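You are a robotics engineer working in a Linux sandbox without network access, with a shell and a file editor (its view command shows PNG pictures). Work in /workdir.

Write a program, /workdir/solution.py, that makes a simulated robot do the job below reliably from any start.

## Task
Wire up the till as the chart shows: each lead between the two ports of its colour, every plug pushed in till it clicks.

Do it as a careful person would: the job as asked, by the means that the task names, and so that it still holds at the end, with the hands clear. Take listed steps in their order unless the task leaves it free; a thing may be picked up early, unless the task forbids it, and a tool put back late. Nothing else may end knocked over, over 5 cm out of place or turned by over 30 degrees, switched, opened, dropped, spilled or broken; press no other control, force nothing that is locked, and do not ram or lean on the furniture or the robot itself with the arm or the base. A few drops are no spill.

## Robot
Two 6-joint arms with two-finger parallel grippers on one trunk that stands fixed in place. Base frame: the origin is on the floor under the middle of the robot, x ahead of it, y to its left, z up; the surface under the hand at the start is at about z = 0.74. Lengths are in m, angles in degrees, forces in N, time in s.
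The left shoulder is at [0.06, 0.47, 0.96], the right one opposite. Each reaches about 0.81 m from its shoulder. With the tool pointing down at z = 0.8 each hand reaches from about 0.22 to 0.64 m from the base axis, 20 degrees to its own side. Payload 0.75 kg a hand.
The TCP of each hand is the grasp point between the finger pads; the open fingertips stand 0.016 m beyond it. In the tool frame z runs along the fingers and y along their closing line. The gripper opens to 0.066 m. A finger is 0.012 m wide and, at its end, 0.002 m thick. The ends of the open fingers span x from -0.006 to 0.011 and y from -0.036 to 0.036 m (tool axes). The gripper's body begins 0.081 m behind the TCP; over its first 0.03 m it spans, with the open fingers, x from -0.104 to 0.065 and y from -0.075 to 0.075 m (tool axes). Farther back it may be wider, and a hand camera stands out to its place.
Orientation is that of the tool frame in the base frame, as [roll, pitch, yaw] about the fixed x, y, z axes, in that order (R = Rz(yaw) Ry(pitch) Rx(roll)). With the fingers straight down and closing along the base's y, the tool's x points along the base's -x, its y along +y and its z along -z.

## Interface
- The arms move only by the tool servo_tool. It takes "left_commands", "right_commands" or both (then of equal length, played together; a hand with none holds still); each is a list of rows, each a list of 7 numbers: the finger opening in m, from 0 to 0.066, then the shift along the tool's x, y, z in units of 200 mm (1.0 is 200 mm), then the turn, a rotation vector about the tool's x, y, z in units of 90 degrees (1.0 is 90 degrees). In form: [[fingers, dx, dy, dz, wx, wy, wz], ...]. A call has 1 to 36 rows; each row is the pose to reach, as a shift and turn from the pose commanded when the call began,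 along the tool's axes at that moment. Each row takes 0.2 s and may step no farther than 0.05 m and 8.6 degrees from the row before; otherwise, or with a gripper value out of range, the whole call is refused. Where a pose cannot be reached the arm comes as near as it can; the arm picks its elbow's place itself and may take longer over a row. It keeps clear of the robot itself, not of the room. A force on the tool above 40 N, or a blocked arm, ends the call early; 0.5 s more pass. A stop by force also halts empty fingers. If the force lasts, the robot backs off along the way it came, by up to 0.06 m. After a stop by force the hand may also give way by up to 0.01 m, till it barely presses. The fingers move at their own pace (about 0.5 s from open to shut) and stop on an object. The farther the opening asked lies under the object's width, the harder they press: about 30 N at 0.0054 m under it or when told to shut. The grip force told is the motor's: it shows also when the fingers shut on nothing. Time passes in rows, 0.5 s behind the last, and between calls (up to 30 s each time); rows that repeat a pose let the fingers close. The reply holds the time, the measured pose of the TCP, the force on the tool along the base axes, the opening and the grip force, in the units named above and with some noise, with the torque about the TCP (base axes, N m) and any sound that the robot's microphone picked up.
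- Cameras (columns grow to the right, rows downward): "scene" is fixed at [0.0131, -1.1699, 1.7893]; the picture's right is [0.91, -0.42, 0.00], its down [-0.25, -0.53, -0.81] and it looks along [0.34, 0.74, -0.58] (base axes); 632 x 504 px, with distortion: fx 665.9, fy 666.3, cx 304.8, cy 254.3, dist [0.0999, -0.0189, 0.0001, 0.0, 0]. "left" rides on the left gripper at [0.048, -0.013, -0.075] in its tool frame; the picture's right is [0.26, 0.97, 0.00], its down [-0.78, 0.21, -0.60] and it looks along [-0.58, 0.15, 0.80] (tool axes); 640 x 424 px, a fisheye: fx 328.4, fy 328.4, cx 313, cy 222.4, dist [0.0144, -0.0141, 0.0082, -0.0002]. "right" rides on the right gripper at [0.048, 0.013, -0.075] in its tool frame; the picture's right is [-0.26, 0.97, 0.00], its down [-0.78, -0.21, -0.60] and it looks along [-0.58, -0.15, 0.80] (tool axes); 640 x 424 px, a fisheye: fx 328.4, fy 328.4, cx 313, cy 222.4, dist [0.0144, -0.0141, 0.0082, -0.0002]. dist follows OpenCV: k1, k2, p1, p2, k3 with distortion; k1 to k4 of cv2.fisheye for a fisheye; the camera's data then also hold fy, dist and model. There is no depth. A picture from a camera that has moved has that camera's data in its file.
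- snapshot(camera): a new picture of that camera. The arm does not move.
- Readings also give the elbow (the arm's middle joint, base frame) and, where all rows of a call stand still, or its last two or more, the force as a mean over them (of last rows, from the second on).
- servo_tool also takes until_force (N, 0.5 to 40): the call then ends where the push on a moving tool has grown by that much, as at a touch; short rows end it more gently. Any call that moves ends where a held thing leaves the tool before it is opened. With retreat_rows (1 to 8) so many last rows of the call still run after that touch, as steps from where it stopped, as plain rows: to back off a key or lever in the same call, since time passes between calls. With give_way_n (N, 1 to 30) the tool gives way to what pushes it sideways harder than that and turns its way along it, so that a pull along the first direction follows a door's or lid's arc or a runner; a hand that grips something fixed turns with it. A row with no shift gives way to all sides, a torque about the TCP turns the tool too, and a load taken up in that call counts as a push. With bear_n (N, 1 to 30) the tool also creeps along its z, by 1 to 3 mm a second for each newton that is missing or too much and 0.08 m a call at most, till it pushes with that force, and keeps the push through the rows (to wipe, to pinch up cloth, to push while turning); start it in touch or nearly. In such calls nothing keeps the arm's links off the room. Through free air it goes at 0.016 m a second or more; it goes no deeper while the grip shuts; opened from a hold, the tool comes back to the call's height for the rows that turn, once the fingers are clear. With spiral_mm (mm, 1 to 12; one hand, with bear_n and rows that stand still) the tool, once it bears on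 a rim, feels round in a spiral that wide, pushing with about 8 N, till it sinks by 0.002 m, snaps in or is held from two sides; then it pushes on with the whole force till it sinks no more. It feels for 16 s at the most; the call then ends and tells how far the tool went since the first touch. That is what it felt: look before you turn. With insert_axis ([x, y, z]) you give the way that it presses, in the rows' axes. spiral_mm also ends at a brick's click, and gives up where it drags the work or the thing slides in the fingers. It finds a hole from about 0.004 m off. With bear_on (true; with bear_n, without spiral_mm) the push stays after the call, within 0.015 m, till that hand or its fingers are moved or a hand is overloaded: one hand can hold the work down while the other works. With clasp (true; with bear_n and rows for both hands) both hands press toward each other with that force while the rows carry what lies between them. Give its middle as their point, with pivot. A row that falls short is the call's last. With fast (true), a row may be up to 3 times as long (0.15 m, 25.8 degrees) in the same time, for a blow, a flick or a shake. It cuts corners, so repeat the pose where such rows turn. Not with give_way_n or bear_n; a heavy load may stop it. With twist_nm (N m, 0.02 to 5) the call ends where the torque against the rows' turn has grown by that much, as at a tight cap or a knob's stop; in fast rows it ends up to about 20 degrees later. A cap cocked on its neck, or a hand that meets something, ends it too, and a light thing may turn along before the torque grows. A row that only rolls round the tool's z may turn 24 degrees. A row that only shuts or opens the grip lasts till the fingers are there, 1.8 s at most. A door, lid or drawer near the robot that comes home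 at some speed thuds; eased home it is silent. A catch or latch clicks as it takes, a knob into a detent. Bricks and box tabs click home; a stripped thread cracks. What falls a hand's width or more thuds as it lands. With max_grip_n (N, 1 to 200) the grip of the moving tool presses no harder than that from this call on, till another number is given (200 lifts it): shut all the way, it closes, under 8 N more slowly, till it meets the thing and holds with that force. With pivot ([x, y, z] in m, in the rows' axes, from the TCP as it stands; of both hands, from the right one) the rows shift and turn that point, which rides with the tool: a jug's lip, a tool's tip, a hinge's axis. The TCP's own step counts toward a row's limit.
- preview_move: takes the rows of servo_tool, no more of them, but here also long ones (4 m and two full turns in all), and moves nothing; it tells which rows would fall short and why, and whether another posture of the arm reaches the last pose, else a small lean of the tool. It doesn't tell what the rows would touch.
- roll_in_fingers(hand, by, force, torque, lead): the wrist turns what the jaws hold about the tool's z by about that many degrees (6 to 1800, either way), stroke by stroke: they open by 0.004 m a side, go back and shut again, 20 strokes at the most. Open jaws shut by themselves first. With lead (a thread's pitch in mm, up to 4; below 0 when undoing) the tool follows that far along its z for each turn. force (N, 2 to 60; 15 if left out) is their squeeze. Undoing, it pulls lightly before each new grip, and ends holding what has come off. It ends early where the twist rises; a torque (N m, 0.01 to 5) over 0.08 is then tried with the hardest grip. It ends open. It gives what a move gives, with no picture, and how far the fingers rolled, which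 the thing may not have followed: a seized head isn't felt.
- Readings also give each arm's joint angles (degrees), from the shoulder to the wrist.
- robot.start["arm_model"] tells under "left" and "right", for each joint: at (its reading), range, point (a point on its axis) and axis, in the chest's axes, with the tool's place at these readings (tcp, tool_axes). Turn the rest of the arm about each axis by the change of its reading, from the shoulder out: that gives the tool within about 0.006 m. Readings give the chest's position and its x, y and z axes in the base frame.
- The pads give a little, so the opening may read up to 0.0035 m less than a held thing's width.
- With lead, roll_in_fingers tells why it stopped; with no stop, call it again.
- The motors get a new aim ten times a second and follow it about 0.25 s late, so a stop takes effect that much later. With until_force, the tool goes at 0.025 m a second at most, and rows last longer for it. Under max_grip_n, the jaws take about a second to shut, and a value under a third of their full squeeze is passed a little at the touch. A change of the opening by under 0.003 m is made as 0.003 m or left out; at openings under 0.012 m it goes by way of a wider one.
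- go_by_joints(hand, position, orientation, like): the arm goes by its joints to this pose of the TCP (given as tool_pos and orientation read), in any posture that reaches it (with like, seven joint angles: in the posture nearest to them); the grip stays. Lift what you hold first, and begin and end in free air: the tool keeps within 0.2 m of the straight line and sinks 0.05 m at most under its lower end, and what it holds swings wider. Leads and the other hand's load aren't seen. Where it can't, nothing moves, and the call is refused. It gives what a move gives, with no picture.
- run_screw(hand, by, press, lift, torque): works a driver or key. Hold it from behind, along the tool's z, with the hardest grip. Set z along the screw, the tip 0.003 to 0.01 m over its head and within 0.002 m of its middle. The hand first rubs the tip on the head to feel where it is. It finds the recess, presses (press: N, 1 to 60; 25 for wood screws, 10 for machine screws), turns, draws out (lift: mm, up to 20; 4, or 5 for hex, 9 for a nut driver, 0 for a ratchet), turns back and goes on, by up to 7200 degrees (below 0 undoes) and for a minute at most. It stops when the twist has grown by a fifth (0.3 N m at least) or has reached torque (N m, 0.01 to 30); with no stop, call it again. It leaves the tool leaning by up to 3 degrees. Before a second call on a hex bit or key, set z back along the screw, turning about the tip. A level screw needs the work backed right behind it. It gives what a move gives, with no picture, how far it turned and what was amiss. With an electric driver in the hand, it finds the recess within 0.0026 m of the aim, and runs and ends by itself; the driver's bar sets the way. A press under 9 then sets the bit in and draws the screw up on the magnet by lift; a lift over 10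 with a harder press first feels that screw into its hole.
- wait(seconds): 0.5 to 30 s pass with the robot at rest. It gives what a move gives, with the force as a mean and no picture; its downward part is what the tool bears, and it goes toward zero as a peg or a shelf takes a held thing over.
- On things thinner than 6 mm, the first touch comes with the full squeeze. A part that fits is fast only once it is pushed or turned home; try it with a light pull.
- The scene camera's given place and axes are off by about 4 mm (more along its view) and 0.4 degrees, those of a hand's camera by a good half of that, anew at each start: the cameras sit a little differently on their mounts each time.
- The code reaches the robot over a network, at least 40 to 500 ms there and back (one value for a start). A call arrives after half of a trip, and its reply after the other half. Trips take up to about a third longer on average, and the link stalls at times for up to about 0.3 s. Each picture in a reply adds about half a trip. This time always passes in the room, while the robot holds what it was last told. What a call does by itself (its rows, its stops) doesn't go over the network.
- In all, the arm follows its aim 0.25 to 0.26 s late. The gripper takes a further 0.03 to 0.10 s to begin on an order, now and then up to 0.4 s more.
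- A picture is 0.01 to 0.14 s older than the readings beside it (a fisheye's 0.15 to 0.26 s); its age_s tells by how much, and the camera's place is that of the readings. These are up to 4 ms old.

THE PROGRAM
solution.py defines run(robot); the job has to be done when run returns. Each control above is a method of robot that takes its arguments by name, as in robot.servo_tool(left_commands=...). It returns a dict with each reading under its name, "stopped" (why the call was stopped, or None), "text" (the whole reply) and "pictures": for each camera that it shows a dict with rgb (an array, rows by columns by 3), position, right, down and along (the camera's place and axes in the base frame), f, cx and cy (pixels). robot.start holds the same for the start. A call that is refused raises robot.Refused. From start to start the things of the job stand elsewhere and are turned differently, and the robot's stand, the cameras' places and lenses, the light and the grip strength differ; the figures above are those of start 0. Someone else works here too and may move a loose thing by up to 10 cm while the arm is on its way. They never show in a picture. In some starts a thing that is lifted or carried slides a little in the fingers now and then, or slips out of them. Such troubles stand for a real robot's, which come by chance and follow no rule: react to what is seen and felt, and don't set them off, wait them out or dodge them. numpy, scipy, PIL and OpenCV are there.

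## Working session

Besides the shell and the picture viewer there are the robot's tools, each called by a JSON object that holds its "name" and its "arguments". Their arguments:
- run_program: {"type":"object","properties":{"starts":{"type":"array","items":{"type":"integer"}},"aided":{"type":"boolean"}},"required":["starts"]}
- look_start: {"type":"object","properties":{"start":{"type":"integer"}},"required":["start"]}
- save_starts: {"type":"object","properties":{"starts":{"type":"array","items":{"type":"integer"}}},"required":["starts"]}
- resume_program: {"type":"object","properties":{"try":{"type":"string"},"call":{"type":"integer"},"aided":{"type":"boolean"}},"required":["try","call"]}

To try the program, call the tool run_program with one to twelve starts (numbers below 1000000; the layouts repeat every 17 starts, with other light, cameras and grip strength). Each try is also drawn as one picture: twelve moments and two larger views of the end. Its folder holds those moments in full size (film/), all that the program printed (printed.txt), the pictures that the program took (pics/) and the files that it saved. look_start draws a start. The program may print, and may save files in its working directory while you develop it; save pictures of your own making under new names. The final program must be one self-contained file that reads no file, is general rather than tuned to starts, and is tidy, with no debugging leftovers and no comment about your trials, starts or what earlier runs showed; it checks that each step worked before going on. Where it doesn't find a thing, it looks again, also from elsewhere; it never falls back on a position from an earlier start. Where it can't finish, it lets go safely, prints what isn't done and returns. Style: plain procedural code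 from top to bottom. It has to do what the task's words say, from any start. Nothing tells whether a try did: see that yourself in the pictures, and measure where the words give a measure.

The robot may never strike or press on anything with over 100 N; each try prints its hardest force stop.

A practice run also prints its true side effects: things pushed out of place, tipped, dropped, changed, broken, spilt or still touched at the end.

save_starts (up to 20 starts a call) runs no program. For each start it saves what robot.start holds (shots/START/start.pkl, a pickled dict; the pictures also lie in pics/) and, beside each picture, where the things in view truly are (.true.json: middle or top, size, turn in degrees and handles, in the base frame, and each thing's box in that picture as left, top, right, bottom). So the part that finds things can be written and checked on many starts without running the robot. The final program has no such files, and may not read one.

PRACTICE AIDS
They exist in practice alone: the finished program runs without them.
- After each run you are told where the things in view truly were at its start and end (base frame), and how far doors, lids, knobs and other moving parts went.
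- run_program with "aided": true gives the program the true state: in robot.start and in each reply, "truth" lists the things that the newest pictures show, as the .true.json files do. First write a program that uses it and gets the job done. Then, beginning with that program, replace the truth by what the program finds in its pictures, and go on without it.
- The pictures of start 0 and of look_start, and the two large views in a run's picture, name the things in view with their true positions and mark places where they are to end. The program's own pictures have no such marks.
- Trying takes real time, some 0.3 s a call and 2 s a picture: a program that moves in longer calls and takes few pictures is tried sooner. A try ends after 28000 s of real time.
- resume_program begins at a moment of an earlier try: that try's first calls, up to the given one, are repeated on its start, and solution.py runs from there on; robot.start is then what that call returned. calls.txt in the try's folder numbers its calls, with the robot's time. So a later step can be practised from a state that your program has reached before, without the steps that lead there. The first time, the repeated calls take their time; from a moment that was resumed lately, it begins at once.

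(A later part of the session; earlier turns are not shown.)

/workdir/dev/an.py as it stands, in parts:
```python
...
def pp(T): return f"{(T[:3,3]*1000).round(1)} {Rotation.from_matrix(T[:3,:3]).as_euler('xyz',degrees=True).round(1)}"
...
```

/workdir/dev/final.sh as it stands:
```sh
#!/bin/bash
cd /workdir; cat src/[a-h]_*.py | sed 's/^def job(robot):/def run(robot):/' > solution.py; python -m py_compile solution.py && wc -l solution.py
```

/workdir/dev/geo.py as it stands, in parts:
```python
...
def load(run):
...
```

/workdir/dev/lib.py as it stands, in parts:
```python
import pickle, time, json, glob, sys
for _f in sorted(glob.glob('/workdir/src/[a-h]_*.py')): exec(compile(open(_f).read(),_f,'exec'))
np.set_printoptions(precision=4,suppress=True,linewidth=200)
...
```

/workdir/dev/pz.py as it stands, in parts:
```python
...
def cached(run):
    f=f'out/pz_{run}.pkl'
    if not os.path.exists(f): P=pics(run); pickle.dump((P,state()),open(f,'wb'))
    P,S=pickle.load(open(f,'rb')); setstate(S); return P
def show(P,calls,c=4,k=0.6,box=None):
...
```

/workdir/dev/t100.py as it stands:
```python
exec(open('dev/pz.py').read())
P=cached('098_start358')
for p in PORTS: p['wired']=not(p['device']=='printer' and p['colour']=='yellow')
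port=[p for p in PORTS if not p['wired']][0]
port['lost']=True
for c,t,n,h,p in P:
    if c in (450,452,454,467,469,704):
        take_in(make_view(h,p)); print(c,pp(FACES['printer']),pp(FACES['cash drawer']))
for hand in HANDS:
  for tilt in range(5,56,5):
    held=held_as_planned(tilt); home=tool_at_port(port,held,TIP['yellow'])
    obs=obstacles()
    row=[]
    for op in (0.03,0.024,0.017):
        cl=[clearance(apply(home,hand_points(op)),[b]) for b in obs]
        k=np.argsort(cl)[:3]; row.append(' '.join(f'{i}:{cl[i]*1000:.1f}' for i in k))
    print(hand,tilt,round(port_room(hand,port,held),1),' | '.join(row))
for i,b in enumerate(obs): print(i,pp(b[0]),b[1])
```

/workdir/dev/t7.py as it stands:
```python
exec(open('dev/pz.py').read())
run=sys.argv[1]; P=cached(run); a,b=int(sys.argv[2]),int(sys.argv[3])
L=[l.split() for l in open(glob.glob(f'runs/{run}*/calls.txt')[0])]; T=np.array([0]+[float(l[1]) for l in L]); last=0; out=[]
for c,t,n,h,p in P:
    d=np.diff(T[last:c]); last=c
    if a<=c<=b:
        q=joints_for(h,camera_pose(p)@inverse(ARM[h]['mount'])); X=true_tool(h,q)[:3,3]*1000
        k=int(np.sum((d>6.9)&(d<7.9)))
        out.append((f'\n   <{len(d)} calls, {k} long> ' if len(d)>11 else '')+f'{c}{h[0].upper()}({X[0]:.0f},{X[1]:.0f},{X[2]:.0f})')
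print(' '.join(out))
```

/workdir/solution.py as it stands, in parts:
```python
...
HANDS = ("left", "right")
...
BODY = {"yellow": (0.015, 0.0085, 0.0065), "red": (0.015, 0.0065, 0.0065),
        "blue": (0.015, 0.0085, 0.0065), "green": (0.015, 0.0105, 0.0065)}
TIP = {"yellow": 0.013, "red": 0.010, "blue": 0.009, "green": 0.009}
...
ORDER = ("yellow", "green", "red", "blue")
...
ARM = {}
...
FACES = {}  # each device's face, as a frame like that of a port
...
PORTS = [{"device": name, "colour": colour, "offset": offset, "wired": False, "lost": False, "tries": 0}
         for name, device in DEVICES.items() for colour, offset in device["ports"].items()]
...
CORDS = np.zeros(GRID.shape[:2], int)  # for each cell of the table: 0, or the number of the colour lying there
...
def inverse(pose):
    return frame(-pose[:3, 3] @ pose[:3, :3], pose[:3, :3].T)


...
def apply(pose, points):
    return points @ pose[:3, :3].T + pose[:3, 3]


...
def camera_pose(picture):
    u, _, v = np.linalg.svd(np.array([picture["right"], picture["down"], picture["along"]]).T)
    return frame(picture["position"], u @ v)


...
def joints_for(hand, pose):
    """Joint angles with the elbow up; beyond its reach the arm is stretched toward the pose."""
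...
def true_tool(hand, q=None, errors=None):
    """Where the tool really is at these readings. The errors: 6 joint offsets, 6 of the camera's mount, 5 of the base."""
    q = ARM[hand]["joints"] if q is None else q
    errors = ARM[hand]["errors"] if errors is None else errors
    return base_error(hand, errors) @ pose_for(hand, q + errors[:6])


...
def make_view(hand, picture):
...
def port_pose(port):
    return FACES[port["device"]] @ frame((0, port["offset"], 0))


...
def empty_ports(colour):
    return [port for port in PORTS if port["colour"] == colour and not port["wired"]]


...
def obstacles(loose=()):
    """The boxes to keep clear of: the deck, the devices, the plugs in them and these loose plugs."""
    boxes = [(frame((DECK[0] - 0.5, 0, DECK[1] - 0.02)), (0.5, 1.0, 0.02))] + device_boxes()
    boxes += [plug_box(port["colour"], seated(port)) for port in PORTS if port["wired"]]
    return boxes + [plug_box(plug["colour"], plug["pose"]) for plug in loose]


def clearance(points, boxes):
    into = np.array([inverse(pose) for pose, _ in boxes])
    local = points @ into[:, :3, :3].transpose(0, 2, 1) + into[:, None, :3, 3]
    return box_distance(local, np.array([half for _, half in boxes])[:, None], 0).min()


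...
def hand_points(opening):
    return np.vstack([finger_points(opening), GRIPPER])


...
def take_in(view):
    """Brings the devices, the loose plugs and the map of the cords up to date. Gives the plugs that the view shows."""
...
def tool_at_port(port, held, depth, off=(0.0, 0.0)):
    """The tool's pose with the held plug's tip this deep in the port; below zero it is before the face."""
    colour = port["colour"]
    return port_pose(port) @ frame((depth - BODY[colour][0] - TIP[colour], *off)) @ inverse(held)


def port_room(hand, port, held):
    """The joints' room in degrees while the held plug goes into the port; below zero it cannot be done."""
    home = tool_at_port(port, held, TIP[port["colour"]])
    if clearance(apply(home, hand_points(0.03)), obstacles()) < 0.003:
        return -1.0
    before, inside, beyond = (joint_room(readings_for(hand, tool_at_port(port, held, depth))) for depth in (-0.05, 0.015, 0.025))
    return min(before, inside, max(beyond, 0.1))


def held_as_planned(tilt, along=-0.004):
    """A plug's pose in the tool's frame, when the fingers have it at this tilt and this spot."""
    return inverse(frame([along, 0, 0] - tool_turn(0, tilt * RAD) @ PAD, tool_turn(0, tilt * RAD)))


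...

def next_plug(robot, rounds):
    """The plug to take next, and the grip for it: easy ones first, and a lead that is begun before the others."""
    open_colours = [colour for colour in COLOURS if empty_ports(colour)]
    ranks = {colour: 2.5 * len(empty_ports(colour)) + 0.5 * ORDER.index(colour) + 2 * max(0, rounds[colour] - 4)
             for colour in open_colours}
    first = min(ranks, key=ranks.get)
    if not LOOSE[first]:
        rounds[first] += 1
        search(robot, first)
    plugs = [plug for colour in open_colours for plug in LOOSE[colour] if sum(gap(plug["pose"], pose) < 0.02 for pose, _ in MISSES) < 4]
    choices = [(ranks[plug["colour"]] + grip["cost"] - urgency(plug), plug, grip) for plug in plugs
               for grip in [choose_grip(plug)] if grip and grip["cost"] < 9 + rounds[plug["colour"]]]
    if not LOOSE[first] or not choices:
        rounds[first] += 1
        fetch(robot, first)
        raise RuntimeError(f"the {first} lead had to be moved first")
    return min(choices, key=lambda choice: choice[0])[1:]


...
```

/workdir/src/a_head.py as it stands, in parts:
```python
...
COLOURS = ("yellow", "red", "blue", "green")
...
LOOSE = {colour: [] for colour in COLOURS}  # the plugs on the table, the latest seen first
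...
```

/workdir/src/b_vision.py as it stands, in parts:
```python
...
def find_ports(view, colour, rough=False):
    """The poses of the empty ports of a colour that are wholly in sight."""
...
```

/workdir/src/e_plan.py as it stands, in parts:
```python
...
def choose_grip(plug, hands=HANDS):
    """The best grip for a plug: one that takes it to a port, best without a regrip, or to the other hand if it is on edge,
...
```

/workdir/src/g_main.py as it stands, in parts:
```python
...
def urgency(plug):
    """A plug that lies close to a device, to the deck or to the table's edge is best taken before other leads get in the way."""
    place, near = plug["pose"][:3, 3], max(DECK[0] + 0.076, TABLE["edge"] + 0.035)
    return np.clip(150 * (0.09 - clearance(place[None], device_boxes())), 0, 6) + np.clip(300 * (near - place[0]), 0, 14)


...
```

```bash
cd /workdir && cat > dev/t101.py <<'E'
exec(open('dev/pz.py').read())
P=cached('088_start325')
for p in PORTS: p['wired']=not(p['device']=='till' and p['colour']=='blue')
port=[p for p in PORTS if not p['wired']][0]
def table():
  for hand in HANDS:
    print(hand,[(tilt,round(float(port_room(hand,port,held_as_planned(tilt))),1),round(1000*float(clearance(apply(tool_at_port(port,held_as_planned(tilt),TIP['blue']),hand_points(0.03)),obstacles())),1)) for tilt in range(5,56,5)])
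table()
port['lost']=True
for c,t,n,h,p in P:
    if 644<c<670:
        take_in(make_view(h,p)); print(c,pp(FACES['printer']),pp(FACES['till']))
table()
hi=[]
for c,t,n,h,p in P:
    if c>419:
        q=joints_for(h,camera_pose(p)@inverse(ARM[h]['mount'])); z=true_tool(h,q)[2,3]
        hi.append((c,z))
sel=[b[0] for a,b in zip(hi,hi[1:]) if a[1]<0.77 and b[0]-a[0]==2]
print(sel)
show(P,sel[:24],c=6,k=0.4)
E
python dev/t101.py; for f in caught_cord by_body slide_out let_go; do awk "/^def $f\\(/{p=1;print;next} p&&/^(def |# ---)/{exit} p" solution.py; done | grep -v '^$'; (python dev/t7.py 098_start347 0 900 > out/347.txt 2>&1 &)
```

```text
left [(5, -1.0, 2.7), (10, -16.9, 5.5), (15, -16.9, 8.3), (20, -16.9, 11.2), (25, -16.9, 12.8), (30, -1.7, 12.7), (35, 0.1, 12.6), (40, 0.5, 12.6), (45, 1.3, 12.6), (50, 1.4, 12.7), (55, 0.9, 12.9)]
right [(5, -1.0, 2.7), (10, 22.6, 5.5), (15, 24.4, 8.3), (20, 25.7, 11.2), (25, 26.6, 12.8), (30, 27.2, 12.7), (35, 27.3, 12.6), (40, 27.1, 12.6), (45, 26.4, 12.6), (50, 25.4, 12.7), (55, 24.0, 12.9)]
654 [417.   88.7 785.3] [ 0.   0.  -4.9] [ 433.3 -141.7  785.3] [ 0.   0.  -0.2]
656 [417.   88.7 785.3] [ 0.   0.  -4.9] [ 433.3 -141.7  785.3] [ 0.   0.  -0.2]
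658 [417.   88.7 785.3] [ 0.   0.  -4.9] [ 427.2 -119.3  785.3] [ 0.   0.  -7.2]
660 [417.   88.7 785.3] [ 0.   0.  -4.9] [ 427.2 -119.3  785.3] [ 0.   0.  -7.2]
662 [417.   88.7 785.3] [ 0.   0.  -4.9] [ 427.2 -119.3  785.3] [ 0.   0.  -7.2]
666 [417.   88.7 785.3] [ 0.   0.  -4.9] [ 427.2 -119.3  785.3] [ 0.   0.  -7.2]
668 [417.   88.7 785.3] [ 0.   0.  -4.9] [ 427.2 -119.3  785.3] [ 0.   0.  -7.2]
left [(5, -1.0, 2.7), (10, -16.9, 5.5), (15, -0.2, 8.3), (20, 2.1, 11.2), (25, 5.7, 12.8), (30, 8.1, 12.7), (35, 9.6, 12.6), (40, 10.5, 12.6), (45, 10.8, 12.6), (50, 10.6, 12.7), (55, 10.0, 12.9)]
right [(5, -1.0, 2.7), (10, 18.1, 5.5), (15, 19.7, 8.3), (20, 20.9, 11.2), (25, 21.7, 12.8), (30, 22.1, 12.7), (35, 22.1, 12.6), (40, 21.8, 12.6), (45, 21.1, 12.6), (50, 20.0, 12.7), (55, 18.7, 12.9)]
[428, 446, 463, 480, 497, 516, 533, 553, 574, 607, 627, 668, 686, 713, 736, 767, 789, 809, 840, 864, 883, 902, 935, 951, 968, 1001]
def caught_cord(low, high):
    """Whether another lead's cord has come up with the fingers: it shows beside them before and after lifting, as thick as ever."""
    hand = high["hand"]
    tips = to_pixels(high["lens"], apply(inverse(high["camera"]) @ true_tool(hand, high["joints"]), PAD))
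    near = cv2.circle(np.zeros(high["wood"].shape, np.uint8), np.int32(tips).tolist(), 75, 1, -1) > 0
    return any(np.sum(near & near_cords(mask) & ndimage.binary_dilation(near_cords(low["mask"][colour]), iterations=12)) > 3
               for colour, mask in high["mask"].items() if colour != ARM[hand]["load"]["colour"])
def by_body(hand):
    """Whether the fingers' opening fits the held plug's body lying flat, and whether it fits it on edge."""
    arm = ARM[hand]
    return [abs(arm["width"] + 0.001 - 2 * half) < 0.0018 for half in BODY[arm["load"]["colour"]][1:]]
def slide_out(robot, hand, plug):
    """Draws a gripped plug back from under a cord that runs through the air. Gives the tool's pose on the table there."""
    pose, points, boxes = true_tool(hand), hand_points(ARM[hand]["width"]), obstacles()
    ahead, aside, _ = apply(inverse(frame(plug["pose"][:3, 3], rot_z(heading(plug["pose"])))), GRID[(CORDS > 0) & (RISES[..., 2] > 0)]).T
    over = ahead[(abs(ahead - 0.006) < 0.026) & (abs(aside) < 0.012)]
    if len(over) < 3 or "only cord" in plug:
        return pose
    goal = shifted(pose, (over.min() - 0.038) * rot_z(heading(plug["pose"]))[:, 0])
    if joint_room(readings_for(hand, goal)) < 0 or hand_room(hand, goal, points, boxes) < 0.003:
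        return pose
    go_straight(robot, hand, shifted(pose, (0, 0, 0.004)), shifted(goal, (0, 0, 0.004)), step=0.008)
    return goal
def let_go(robot, hand, opening):
    """Opens the fingers, draws them back and looks at what they have left."""
    ease_off(robot, hand)
    ARM[hand]["load"] = None
    set_fingers(robot, hand, opening)
    draw_back(robot, hand, 0.065)
    view = look(robot, hand)
    take_in(view)
    return view
```

View /workdir/out/a.png

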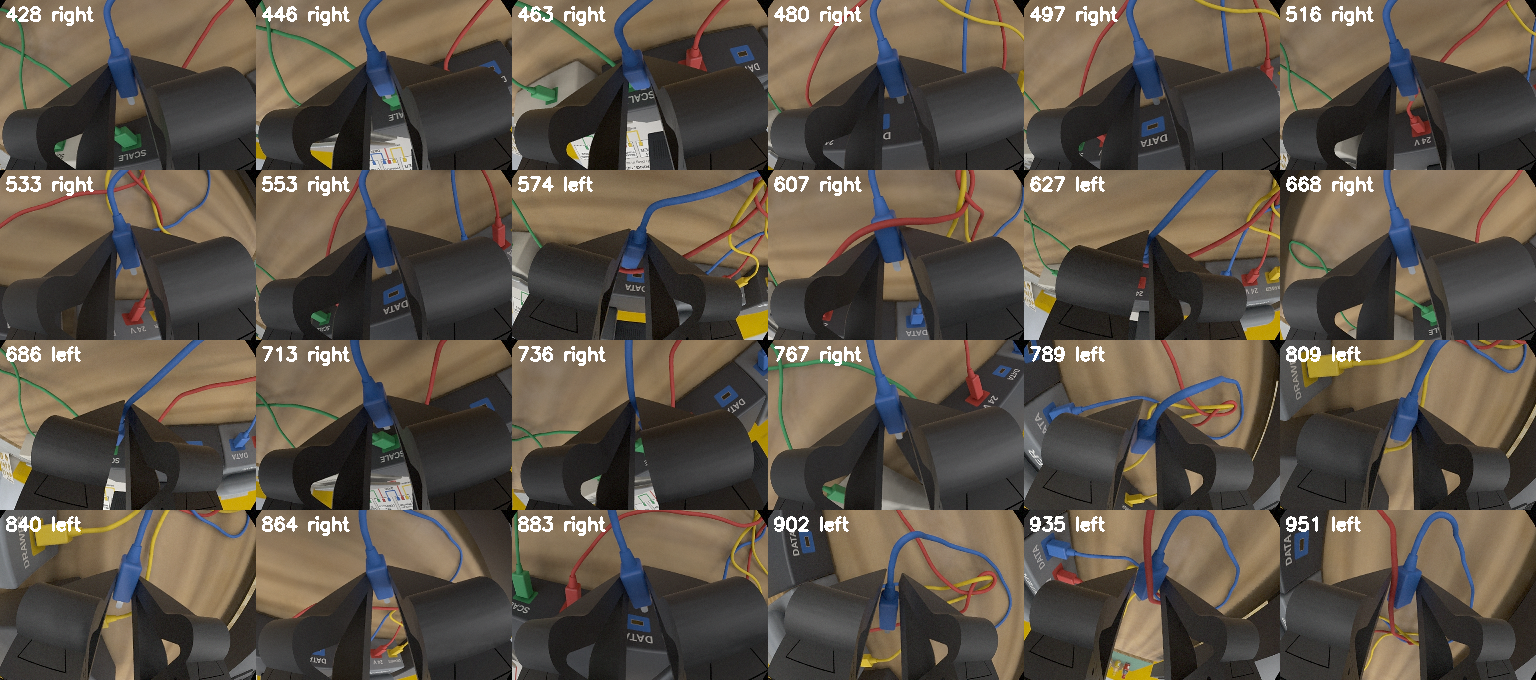

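```bash
cd /workdir && cat out/347.txt; cat > dev/t102.py <<'E'
exec(open('dev/pz.py').read())
P=cached('098_start358')
for c,t,n,h,p in P:
    if 190<c<452 and h=='left':
        v=make_view(h,p)
        r=[pp(q) for q in find_ports(v,'yellow') if q[1,3]<0.1]
        if r: print(c,r)
show(P,[316,322,324,326,332,334,343,345,357,364,366,368],c=4,k=0.6)
E
python dev/t102.py; sed -n '316,326p;334,345p;357,366p;418,427p' runs/098_start358/calls.txt | tr '\n' ';'
```

```text
198 ['[495.1  39.8 785.5] [-0.  -0.1 -0.8]']
306 ['[494.4  39.6 786.3] [-0.  -0.  -0.9]']
316 ['[494.6  40.  786.2] [ 0.  -0.  -0.7]']
345 ['[480.1  57.9 785.5] [ -0.   -0.  -12.7]']
366 ['[479.9  58.3 785.6] [  0.    0.  -12.7]']
368 ['[478.8  58.5 785.7] [  0.1   0.  -12.2]']
375 ['[479.1  60.7 785.5] [ 0.6 -0.1 17.6]']
404 ['[480.2  58.6 785.5] [  0.   -0.1 -12.4]']
406 ['[479.9  57.9 785.5] [ -0.   -0.  -12.7]']
409 ['[479.   57.5 785. ] [  0.   0. -13.]']
435 ['[479.3  58.7 785.5] [  0.    0.  -12.3]']
450 ['[481.2  58.2 784.9] [  0.   -0.  -12.4]']
316 842.1 s snapshot;317 845.2 s servo_tool;318 847.1 s servo_tool;319 848.2 s servo_tool;320 850.2 s servo_tool;321 852.2 s servo_tool;322 852.5 s snapshot;323 855.2 s servo_tool;324 855.4 s snapshot;325 858.1 s servo_tool;326 858.4 s snapshot;334 870.8 s snapshot;335 874.0 s servo_tool;336 875.9 s servo_tool;337 877.3 s servo_tool;338 878.6 s servo_tool;339 879.8 s servo_tool;340 881.7 s servo_tool;341 883.5 s servo_tool;342 889.3 s servo_tool;343 889.5 s snapshot;344 894.2 s servo_tool;345 894.5 s snapshot;357 916.0 s snapshot;358 919.0 s servo_tool;359 921.0 s servo_tool;360 922.3 s servo_tool;361 923.5 s servo_tool;362 926.3 s servo_tool;363 928.3 s servo_tool;364 928.6 s snapshot;365 938.7 s servo_tool;366 939.0 s snapshot;418 1033.6 s snapshot;419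 1037.5 s servo_tool;420 1039.5 s servo_tool;421 1040.9 s servo_tool;422 1042.1 s servo_tool;423 1044.5 s servo_tool;424 1046.5 s servo_tool;425 1046.7 s snapshot;426 1050.9 s servo_tool;427 1051.2 s snapshot;
```

View /workdir/out/a.png

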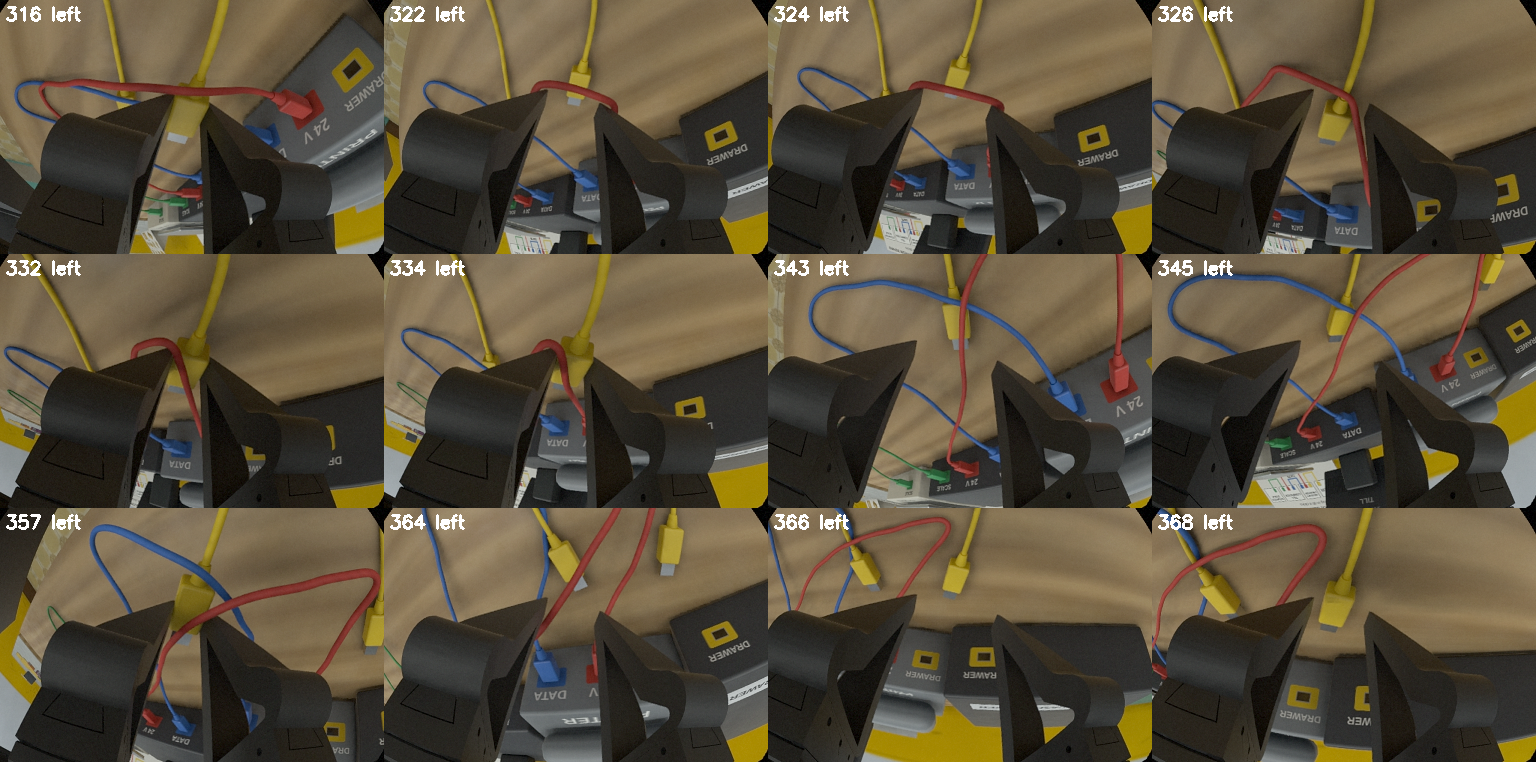

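```bash
cd /workdir && nproc; cat out/347.txt | cut -c1-2500; cat > dev/order.py <<'E'
import sys,glob,os,json,re,numpy as np
sys.path.insert(0,'dev')
import meas
D=dict(meas.D); meas.report=D.update
exec(open('dev/meas2.py').read())
for k,(a,b,p,t) in sorted(D.items(),key=lambda kv:kv[0]%17):
    d=glob.glob(f'runs/09[78]_start{k}')[0]
    fs=[f for f in sorted(glob.glob(d+'/pics/*.json'),key=lambda f:int(os.path.basename(f).split('_')[0])) if not os.path.basename(f).startswith('000') and 'true' not in f]
    S=[int(l.split()[0]) for l in open(d+'/calls.txt') if 'snapshot' in l]
    names=['Yp','Rp','Bp','Bt','Rt','Gt','Yd','Gs']; ys=[q[1] for q in p+t]+[p[0][1]+0.09,t[2][1]-0.12]
    out=[]
    for i in range(len(S)-1):
        if S[i+1]-S[i]>13:
            j=json.load(open(fs[i])); s=1 if 'left' in fs[i] else -1
            R=np.array([j['right'],j['down'],j['along']]); M=np.array([[.26*s,.97,0],[-.78,.21*s,-.6],[-.58,.15*s,.8]])
            tcp=np.array(j['position'])+R.T@M@-np.array([.048,-.013*s,-.075])
            if 0.785<tcp[2]<0.815: out.append(names[np.argmin(abs(np.array(ys)-tcp[1]))])
    print('L%d'%(k%17),k,' '.join(out))
E
python dev/order.py
```

```text
2
True
printer [464.6  72.8 785.3] [ 0.  0. -0.]
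till [ 489.5 -154.6  785.3] [0.  0.  2.2]
cash drawer [490.6 306.4 785.3] [0.  0.  2.3]
scale [ 481.  -413.8  785.3] [ 0.   0.  -3.2]
3R(281,-39,960) 5R(311,-32,878) 7R(333,10,928) 9R(323,-288,930) 11R(308,-291,878) 13R(276,-257,961) 16L(276,28,958) 18L(304,20,882) 20L(326,-24,933) 22L(325,274,934) 24L(307,279,880) 26L(278,243,965) 28L(383,37,817) 30L(386,21,778) 36L(389,10,760) 38L(388,9,815) 41L(420,214,805) 43L(434,219,801) 
   <21 calls, 4 long> 65L(454,219,860) 67L(336,37,820) 69L(338,20,779) 75L(340,10,760) 77L(339,10,815) 80L(389,120,803) 82L(405,122,801) 
   <21 calls, 3 long> 104L(418,123,857) 107R(265,40,817) 109R(249,46,781) 113R(238,50,760) 115R(238,51,815) 124R(308,-1,759) 126R(310,1,816) 129R(418,-155,801) 131R(432,-156,796) 
   <19 calls, 3 long> 151R(438,-154,851) 154L(278,89,822) 156L(311,20,879) 158L(386,-9,818) 160L(405,-10,778) 165L(416,-11,760) 167L(417,-11,816) 170L(392,72,804) 172L(408,75,800) 
   <16 calls, 1 long> 189L(416,78,857) 192R(260,-86,820) 194R(339,-106,822) 196R(340,-87,778) 200R(340,-74,759) 203R(387,-92,826) 205R(387,-80,779) 209R(388,-73,758) 211R(386,-74,811) 214R(416,-354,800) 216R(429,-353,799) 
   <17 calls, 4 long> 234R(448,-357,856) 236R(343,-97,823) 238R(369,-94,824) 240R(366,-69,781) 245R(351,-114,764) 247R(352,-115,816) 254R(337,-223,818) 256R(308,-286,879) 258R(355,-119,824) 261R(353,-106,783) 266R(318,-137,769) 268R(318,-137,820) 275R(372,-170,827) 277R(368,-146,826) 279R(383,-139,779) 283R(390,-135,759) 285R(388,-135,810) 288R(421,-226,804) 290R(437,-225,799) 
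   <19 calls, 4 long> 310R(453,-227,857) 312R(361,-135,823) 315R(299,-71,779) 322R(287,-49,820) 324R(339,-145,828) 327R(330,-122,780) 332R(335,-107,767) 334R(333,-109,814) 344R(375,-123,758) 346R(374,-125,810) 349R(415,-87,799) 351R(430,-85,797) 
   <17 calls, 3 long> 369R(442,-86,853) 371R(307,-114,829) 373R(316,-43,819) 375R(330,-33,776) 379R(338,-25,759) 381R(338,-26,812) 384R(400,-35,801) 386R(414,-29,799) 
   <18 calls, 3 long> 405R(425,-24,854) 408L(374,224,877) 410L(308,84,878) 412L(328,37,879) 415R(346,-11,874) 417R(367,-85,879) 419R(369,-154,881) 421R(372,-225,881) 423R(362,-357,880)
L0 340 Yd Yp Gt Gs Rt Rt Rt Rt Rt Rp Bt Bt Bp
L0 357 Yd Yp Gt Gs Rp Bt Bp Rt
L1 341 Gs Gt Bp Yd Rp Rt Yp Bt
L1 358 Gs Gt Bp Rp Bt Bt Rt Yd
L2 342 Bp Rp Gs Yd Yp Gt Rt Bt
L3 343 Yd Yp Gt Gs Rp Rt Bt Bp
L4 344 Rp Yp Yd Rt Bt Bp Gt Gs
L5 345 Yd Yp Gs Gt Rp Bt Bp Bp Bp Rt
L6 346 Yd Bt Yp Gt Gs Rp Rt Bp
L7 347 Yd Yp Rt Yp Gs Gt Bt Bp
L8 348 Yd Rp Rp Rt Bp Bp Bt Gs Gt
L9 349 Gs Bt Gt Yp Yd Bp Rp Rt
L10 350 Bt Yp Yd Rt Rp Gs Gt Bp
L11 351 Yd Gs Yp Rp Gt Bt Bp Rt
L12 335 Gs Gt Yd Yp Rp Rt Bt Bp
L12 352 Gs Gt Yd Yp Rp Rt Bt Bp Bp
L13 336 Yd Yp Gs Gt Rp Rt Bt Bp
L13 353 Yd Yp Gs Gt Rp Rt Bt Bp
L14 337 Yd Bp Yp Gs Gt Bt Rp Rt
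L14 354 Rp Yd Gs Bp Yp Gt Bt Rt
L15 338 Yd Yp Gs Gt Rp Rt Bt Bp
L15 355 Yd Yp Gs Gt Rp Rt Bt Bp
L16 339 Gs Yd Yp Gt Rp Bp Rt Bt Bp Bp Bp
L16 356 Gs Yp Yd Yp Rp Rt Bt Bp Gt
```

```bash
cd /workdir && cat > dev/t103.py <<'E'
exec(open('dev/pz.py').read())
P=cached('098_start358')
for c,t,n,h,p in P[:12]: take_in(make_view(h,p))
for col in COLOURS:
    for plug in LOOSE[col]:
        g=choose_grip(plug); print(col,pp(plug['pose']),round(urgency(plug),1),g and {k:(v if k!='port' else v and v['device']) for k,v in g.items()})
P=cached('098_start347')
for c,t,n,h,p in P:
    if c>26:
        v=make_view(h,p)
        r=[col+pp(q) for col in ('blue',) for q in find_ports(v,col) if q[1,3]>-0.04]
        if r: print(c,r)
E
timeout 200 python dev/t103.py
```

```text
yellow [399.2 -57.9 746.7] [  1.8  -0.1 -80.2] 0.0 {'hand': 'left', 'tilt': 25, 'lean': 0, 'reverse': False, 'along': -0.004, 'spare': 0.014, 'port': 'cash drawer', 'cost': np.float64(0.0)}
yellow [354.7 -76.8 747.5] [ -1.5  -1.2 -70.2] 0.0 {'hand': 'left', 'tilt': 25, 'lean': 0, 'reverse': False, 'along': -0.004, 'spare': 0.014, 'port': 'printer', 'cost': np.float64(0.0)}
red [327.2  46.2 745.7] [  2.1  -1.1 -99.4] 0.0 {'hand': 'left', 'tilt': 30, 'lean': 0, 'reverse': False, 'along': -0.009, 'spare': 0.008, 'port': 'printer', 'cost': np.float64(1.359408433082042)}
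red [276.4  35.8 744.5] [  -5.    -2.3 -102.4] 0.0 {'hand': 'left', 'tilt': 40, 'lean': 0, 'reverse': False, 'along': -0.004, 'spare': 0.014, 'port': 'printer', 'cost': np.float64(1.3591795805742397)}
blue [ 286.  -130.7  749.2] [106.2  -1.   85.6] 0.0 {'hand': 'right', 'tilt': 0, 'lean': 0, 'reverse': False, 'along': -0.004, 'spare': 0.014, 'port': None, 'cost': np.float64(4.0)}
blue [ 238.4 -128.3  745.8] [ 0.  -2.9 85.2] 3.5 {'hand': 'right', 'tilt': 25, 'lean': 20, 'reverse': False, 'along': -0.004, 'spare': 0.008, 'port': 'printer', 'cost': np.float64(1.4000000000000001)}
green [ 418.9 -204.2  744.7] [-0.   0.5 77.7] 0.4 {'hand': 'right', 'tilt': 25, 'lean': 0, 'reverse': False, 'along': -0.004, 'spare': 0.014, 'port': 'till', 'cost': np.float64(0.0)}
green [ 465.7 -217.6  745.5] [ 0.1 -1.7 80.5] 6.0 {'hand': 'right', 'tilt': 15, 'lean': -10, 'reverse': False, 'along': -0.004, 'spare': 0.014, 'port': 'scale', 'cost': np.float64(1.4654718428638214)}
38 ['blue[464.   22.7 786.6] [ 0.1 -0.1 -0.5]']
67 ['blue[464.   22.8 786.2] [ 0.  -0.  -0.6]']
77 ['blue[464.3  22.5 786.4] [-0.  -0.  -0.6]']
104 ['blue[462.9  25.  785.7] [-0.  -0.1 -1. ]']
126 ['blue[462.5  24.5 786. ] [-0. -0. -1.]']
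151 ['blue[464.   25.6 784.7] [ 0.  -0.  -0.8]']
156 ['blue[464.2  24.4 785.2] [-0.  -0.1 -0.9]']
158 ['blue[465.5  24.9 784.8] [-0.2  0.4 -3.3]']
189 ['blue[461.6  26.6 786.3] [-0.  -0.1 -1.6]']
203 ['blue[463.2  27.3 784.4] [ 0.   0.  -1.3]']
238 ['blue[463.8  27.6 784.4] [-0.  -0.  -1.4]']
258 ['blue[466.1  -9.1 785.4] [-0.1  0.  20.8]']
261 ['blue[465.3  -9.5 785.5] [-0. -0. 20.]']
275 ['blue[467.6  -8.3 784.8] [-0.1 -0.  20.6]']
312 ['blue[466.7  -9.1 784.7] [-0.1  0.  20.6]']
324 ['blue[466.8  -9.5 784.5] [-0.   0.  20.1]']
344 ['blue[465.3 -11.3 785.7] [-0.   0.  19.9]']
346 ['blue[466.7  -9.9 785.6] [-0.  -0.1 20.6]']
369 ['blue[465.7  -9.8 786.4] [-0.1 -0.1 20.5]']
```

```bash
cd /workdir && grep -ln "^def port_room\|^def next_plug" src/*.py && cat dev/ed.py && python - <<'E'
import glob
def sub(old,new):
    fs=[f for f in glob.glob('/workdir/src/[a-h]_*.py') if old in open(f).read()]
    assert len(fs)==1,(fs,old); s=open(fs[0]).read(); assert s.count(old)==1
    open(fs[0],'w').write(s.replace(old,new))
sub('''def port_room(hand, port, held):
    """The joints' room in degrees while the held plug goes into the port; below zero it cannot be done."""
    home = tool_at_port(port, held, TIP[port["colour"]])
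    if clearance(apply(home, hand_points(0.03)), obstacles()) < 0.003:
        return -1.0
''','''def port_clearance(port, held, opening=0.03):
    return clearance(apply(tool_at_port(port, held, TIP[port["colour"]]), hand_points(opening)), obstacles())


def port_room(hand, port, held):
    """The joints' room in degrees while the held plug goes into the port; below zero it cannot be done.
    Where a neighbour crowds the port, the fingers do without their margin."""
    if port_clearance(port, held) < 0.003:
        crowded = port_clearance(port, held_as_planned(35)) < 0.003
        if not crowded or port_clearance(port, held, 2 * BODY[port["colour"]][1]) < 0:
            return -1.0
''')
sub('''def next_plug(robot, rounds):
    """The plug to take next, and the grip for it: easy ones first, and a lead that is begun before the others."""
    open_colours = [colour for colour in COLOURS if empty_ports(colour)]
    ranks = {colour: 2.5 * len(empty_ports(colour)) + 0.5 * ORDER.index(colour) + 2 * max(0, rounds[colour] - 4)
             for colour in open_colours}
''','''def closes_over(colour):
    """Whether the last plug of this middle lead would close its loop over a loose plug of an outer one.
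    A hand that reaches through such a loop can catch in it and pull the printer along."""
    if colour not in ORDER[2:] or len(empty_ports(colour)) > 1:
        return False
    left, right = (port_pose(port)[:2, 3] for port in PORTS if port["colour"] == colour)
    places = [plug["pose"][:2, 3] for outer in ORDER[:2] for plug in LOOSE[outer]]
    return any(right[1] < y < left[1] and x > min(left[0], right[0]) - 0.2 for x, y in places)


def next_plug(robot, rounds):
    """The plug to take next, and the grip for it: easy ones first, and a lead that is begun before the others."""
    open_colours = [colour for colour in COLOURS if empty_ports(colour)]
    ranks = {colour: 2.5 * len(empty_ports(colour)) + 0.5 * ORDER.index(colour) + 2 * max(0, rounds[colour] - 4)
             + 6 * closes_over(colour) for colour in open_colours}
''')
E
bash dev/final.sh; diff out/solution_096.py solution.py | wc -l; head -5 dev/an.py
python dev/t100.py | grep "^left\|^right" | cut -c1-20 | tr '\n' ';'
cat > dev/t104.py <<'E'
exec(open('dev/pz.py').read())
for run,upto,wired in (('098_start358',198,[('scale','green'),('till','green'),('printer','blue'),('printer','red')]),('098_start347',156,[('cash drawer','yellow'),('printer','yellow'),('till','red')])):
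    P=cached(run); CORDS[:]=0
    for c,t,n,h,p in P:
        if c<=upto: take_in(make_view(h,p))
    for p in PORTS: p['wired']=(p['device'],p['colour']) in wired
    for col in COLOURS: LOOSE[col]=LOOSE[col][:len(empty_ports(col))]
    print(run,{c:closes_over(c) for c in COLOURS if empty_ports(c)})
    for col in COLOURS:
        for plug in LOOSE[col]:
            g=choose_grip(plug); print('  ',col,pp(plug['pose']),round(urgency(plug),1),g and round(g['cost'],1))
    plug,g=next_plug(None,dict.fromkeys(COLOURS,0)); print('->',plug['colour'])
E
timeout 200 python dev/t104.py
```

```text
src/e_plan.py
src/g_main.py
import re
def sub(path, old, new):
    path='/workdir/src/'+path; s=open(path).read(); assert s.count(old)==1,(path,old,s.count(old)); open(path,'w').write(s.replace(old,new))
def cut(path, name, new):
    path='/workdir/src/'+path; s=open(path).read(); m=re.search(r'^def '+name+r'\(.*?(?=^def |^# ----|\Z)',s,re.S|re.M); assert m,name
    open(path,'w').write(s[:m.start()]+(new.strip('\n')+'\n\n\n' if new else '')+s[m.end():])
2020 solution.py
32
exec(open('dev/lib.py').read())
def jac(hand,q):
    T=pose_for(hand,q); J=np.zeros((6,6))
    for j in range(6):
        U=pose_for(hand,q+np.eye(6)[j]*1e-5)
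left 5 -1.0 5:-6.2 1;left 10 -1.0 5:-5.6 ;left 15 -1.0 5:-4.0 ;left 20 -1.0 5:-4.5 ;left 25 -1.0 5:-5.4 ;left 30 -1.0 5:-2.9 ;left 35 21.8 5:-0.9 ;left 40 21.2 5:0.4 1;left 45 21.2 5:1.1 7;left 50 17.8 5:2.5 7;left 55 9.5 5:3.7 7:;right 5 -1.0 5:-6.2 ;right 10 -1.0 5:-5.6;right 15 -1.0 5:-4.0;right 20 -1.0 5:-4.5;right 25 -1.0 5:-5.4;right 30 -1.0 5:-2.9;right 35 -16.9 5:-0.;right 40 -16.9 5:0.4;right 45 -16.9 5:1.1;right 50 -16.9 5:2.5;right 55 -16.9 5:3.7;098_start358 {'yellow': False, 'red': True, 'blue': True}
   yellow [399.1 -57.5 746.4] [  1.1   0.8 -80.1] 0.0 0.7
   yellow [357.  -73.1 747.6] [ -1.7   3.8 -72. ] 0.0 7.0
   red [276.5  33.7 745.8] [  -3.7    0.8 -103.4] 0.0 2.9
   blue [340.1 -93.9 743.8] [-4.3 -2.2 84. ] 0.0 7.5
-> yellow
098_start347 {'red': True, 'blue': False, 'green': False}
   red [422.5 -12.6 745.8] [-0.6 -0.2 -6.7] 6.0 0.0
   blue [235.4 -57.8 744.5] [12.4 -1.7 84.6] 4.4 2.6
   blue [285.1 -59.9 747. ] [ 0.3 -0.4 85.2] 0.0 0.1
   green [339.8 -69.4 747.3] [-0.9 -2.  90.2] 0.0 0.0
   green [388.8 -71.  745.9] [-2.3 -1.5 90.4] 0.0 0.2
-> red
```

```bash
cd /workdir && sed -i 's/+ 6 \* closes_over/+ 9 * closes_over/' src/g_main.py && bash dev/final.sh && cp solution.py out/solution_099.py && rm -rf src_bak_099 && cp -r src src_bak_099 && timeout 100 python dev/t104.py | grep -- '->'
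```

```text
2020 solution.py
-> yellow
-> blue
```

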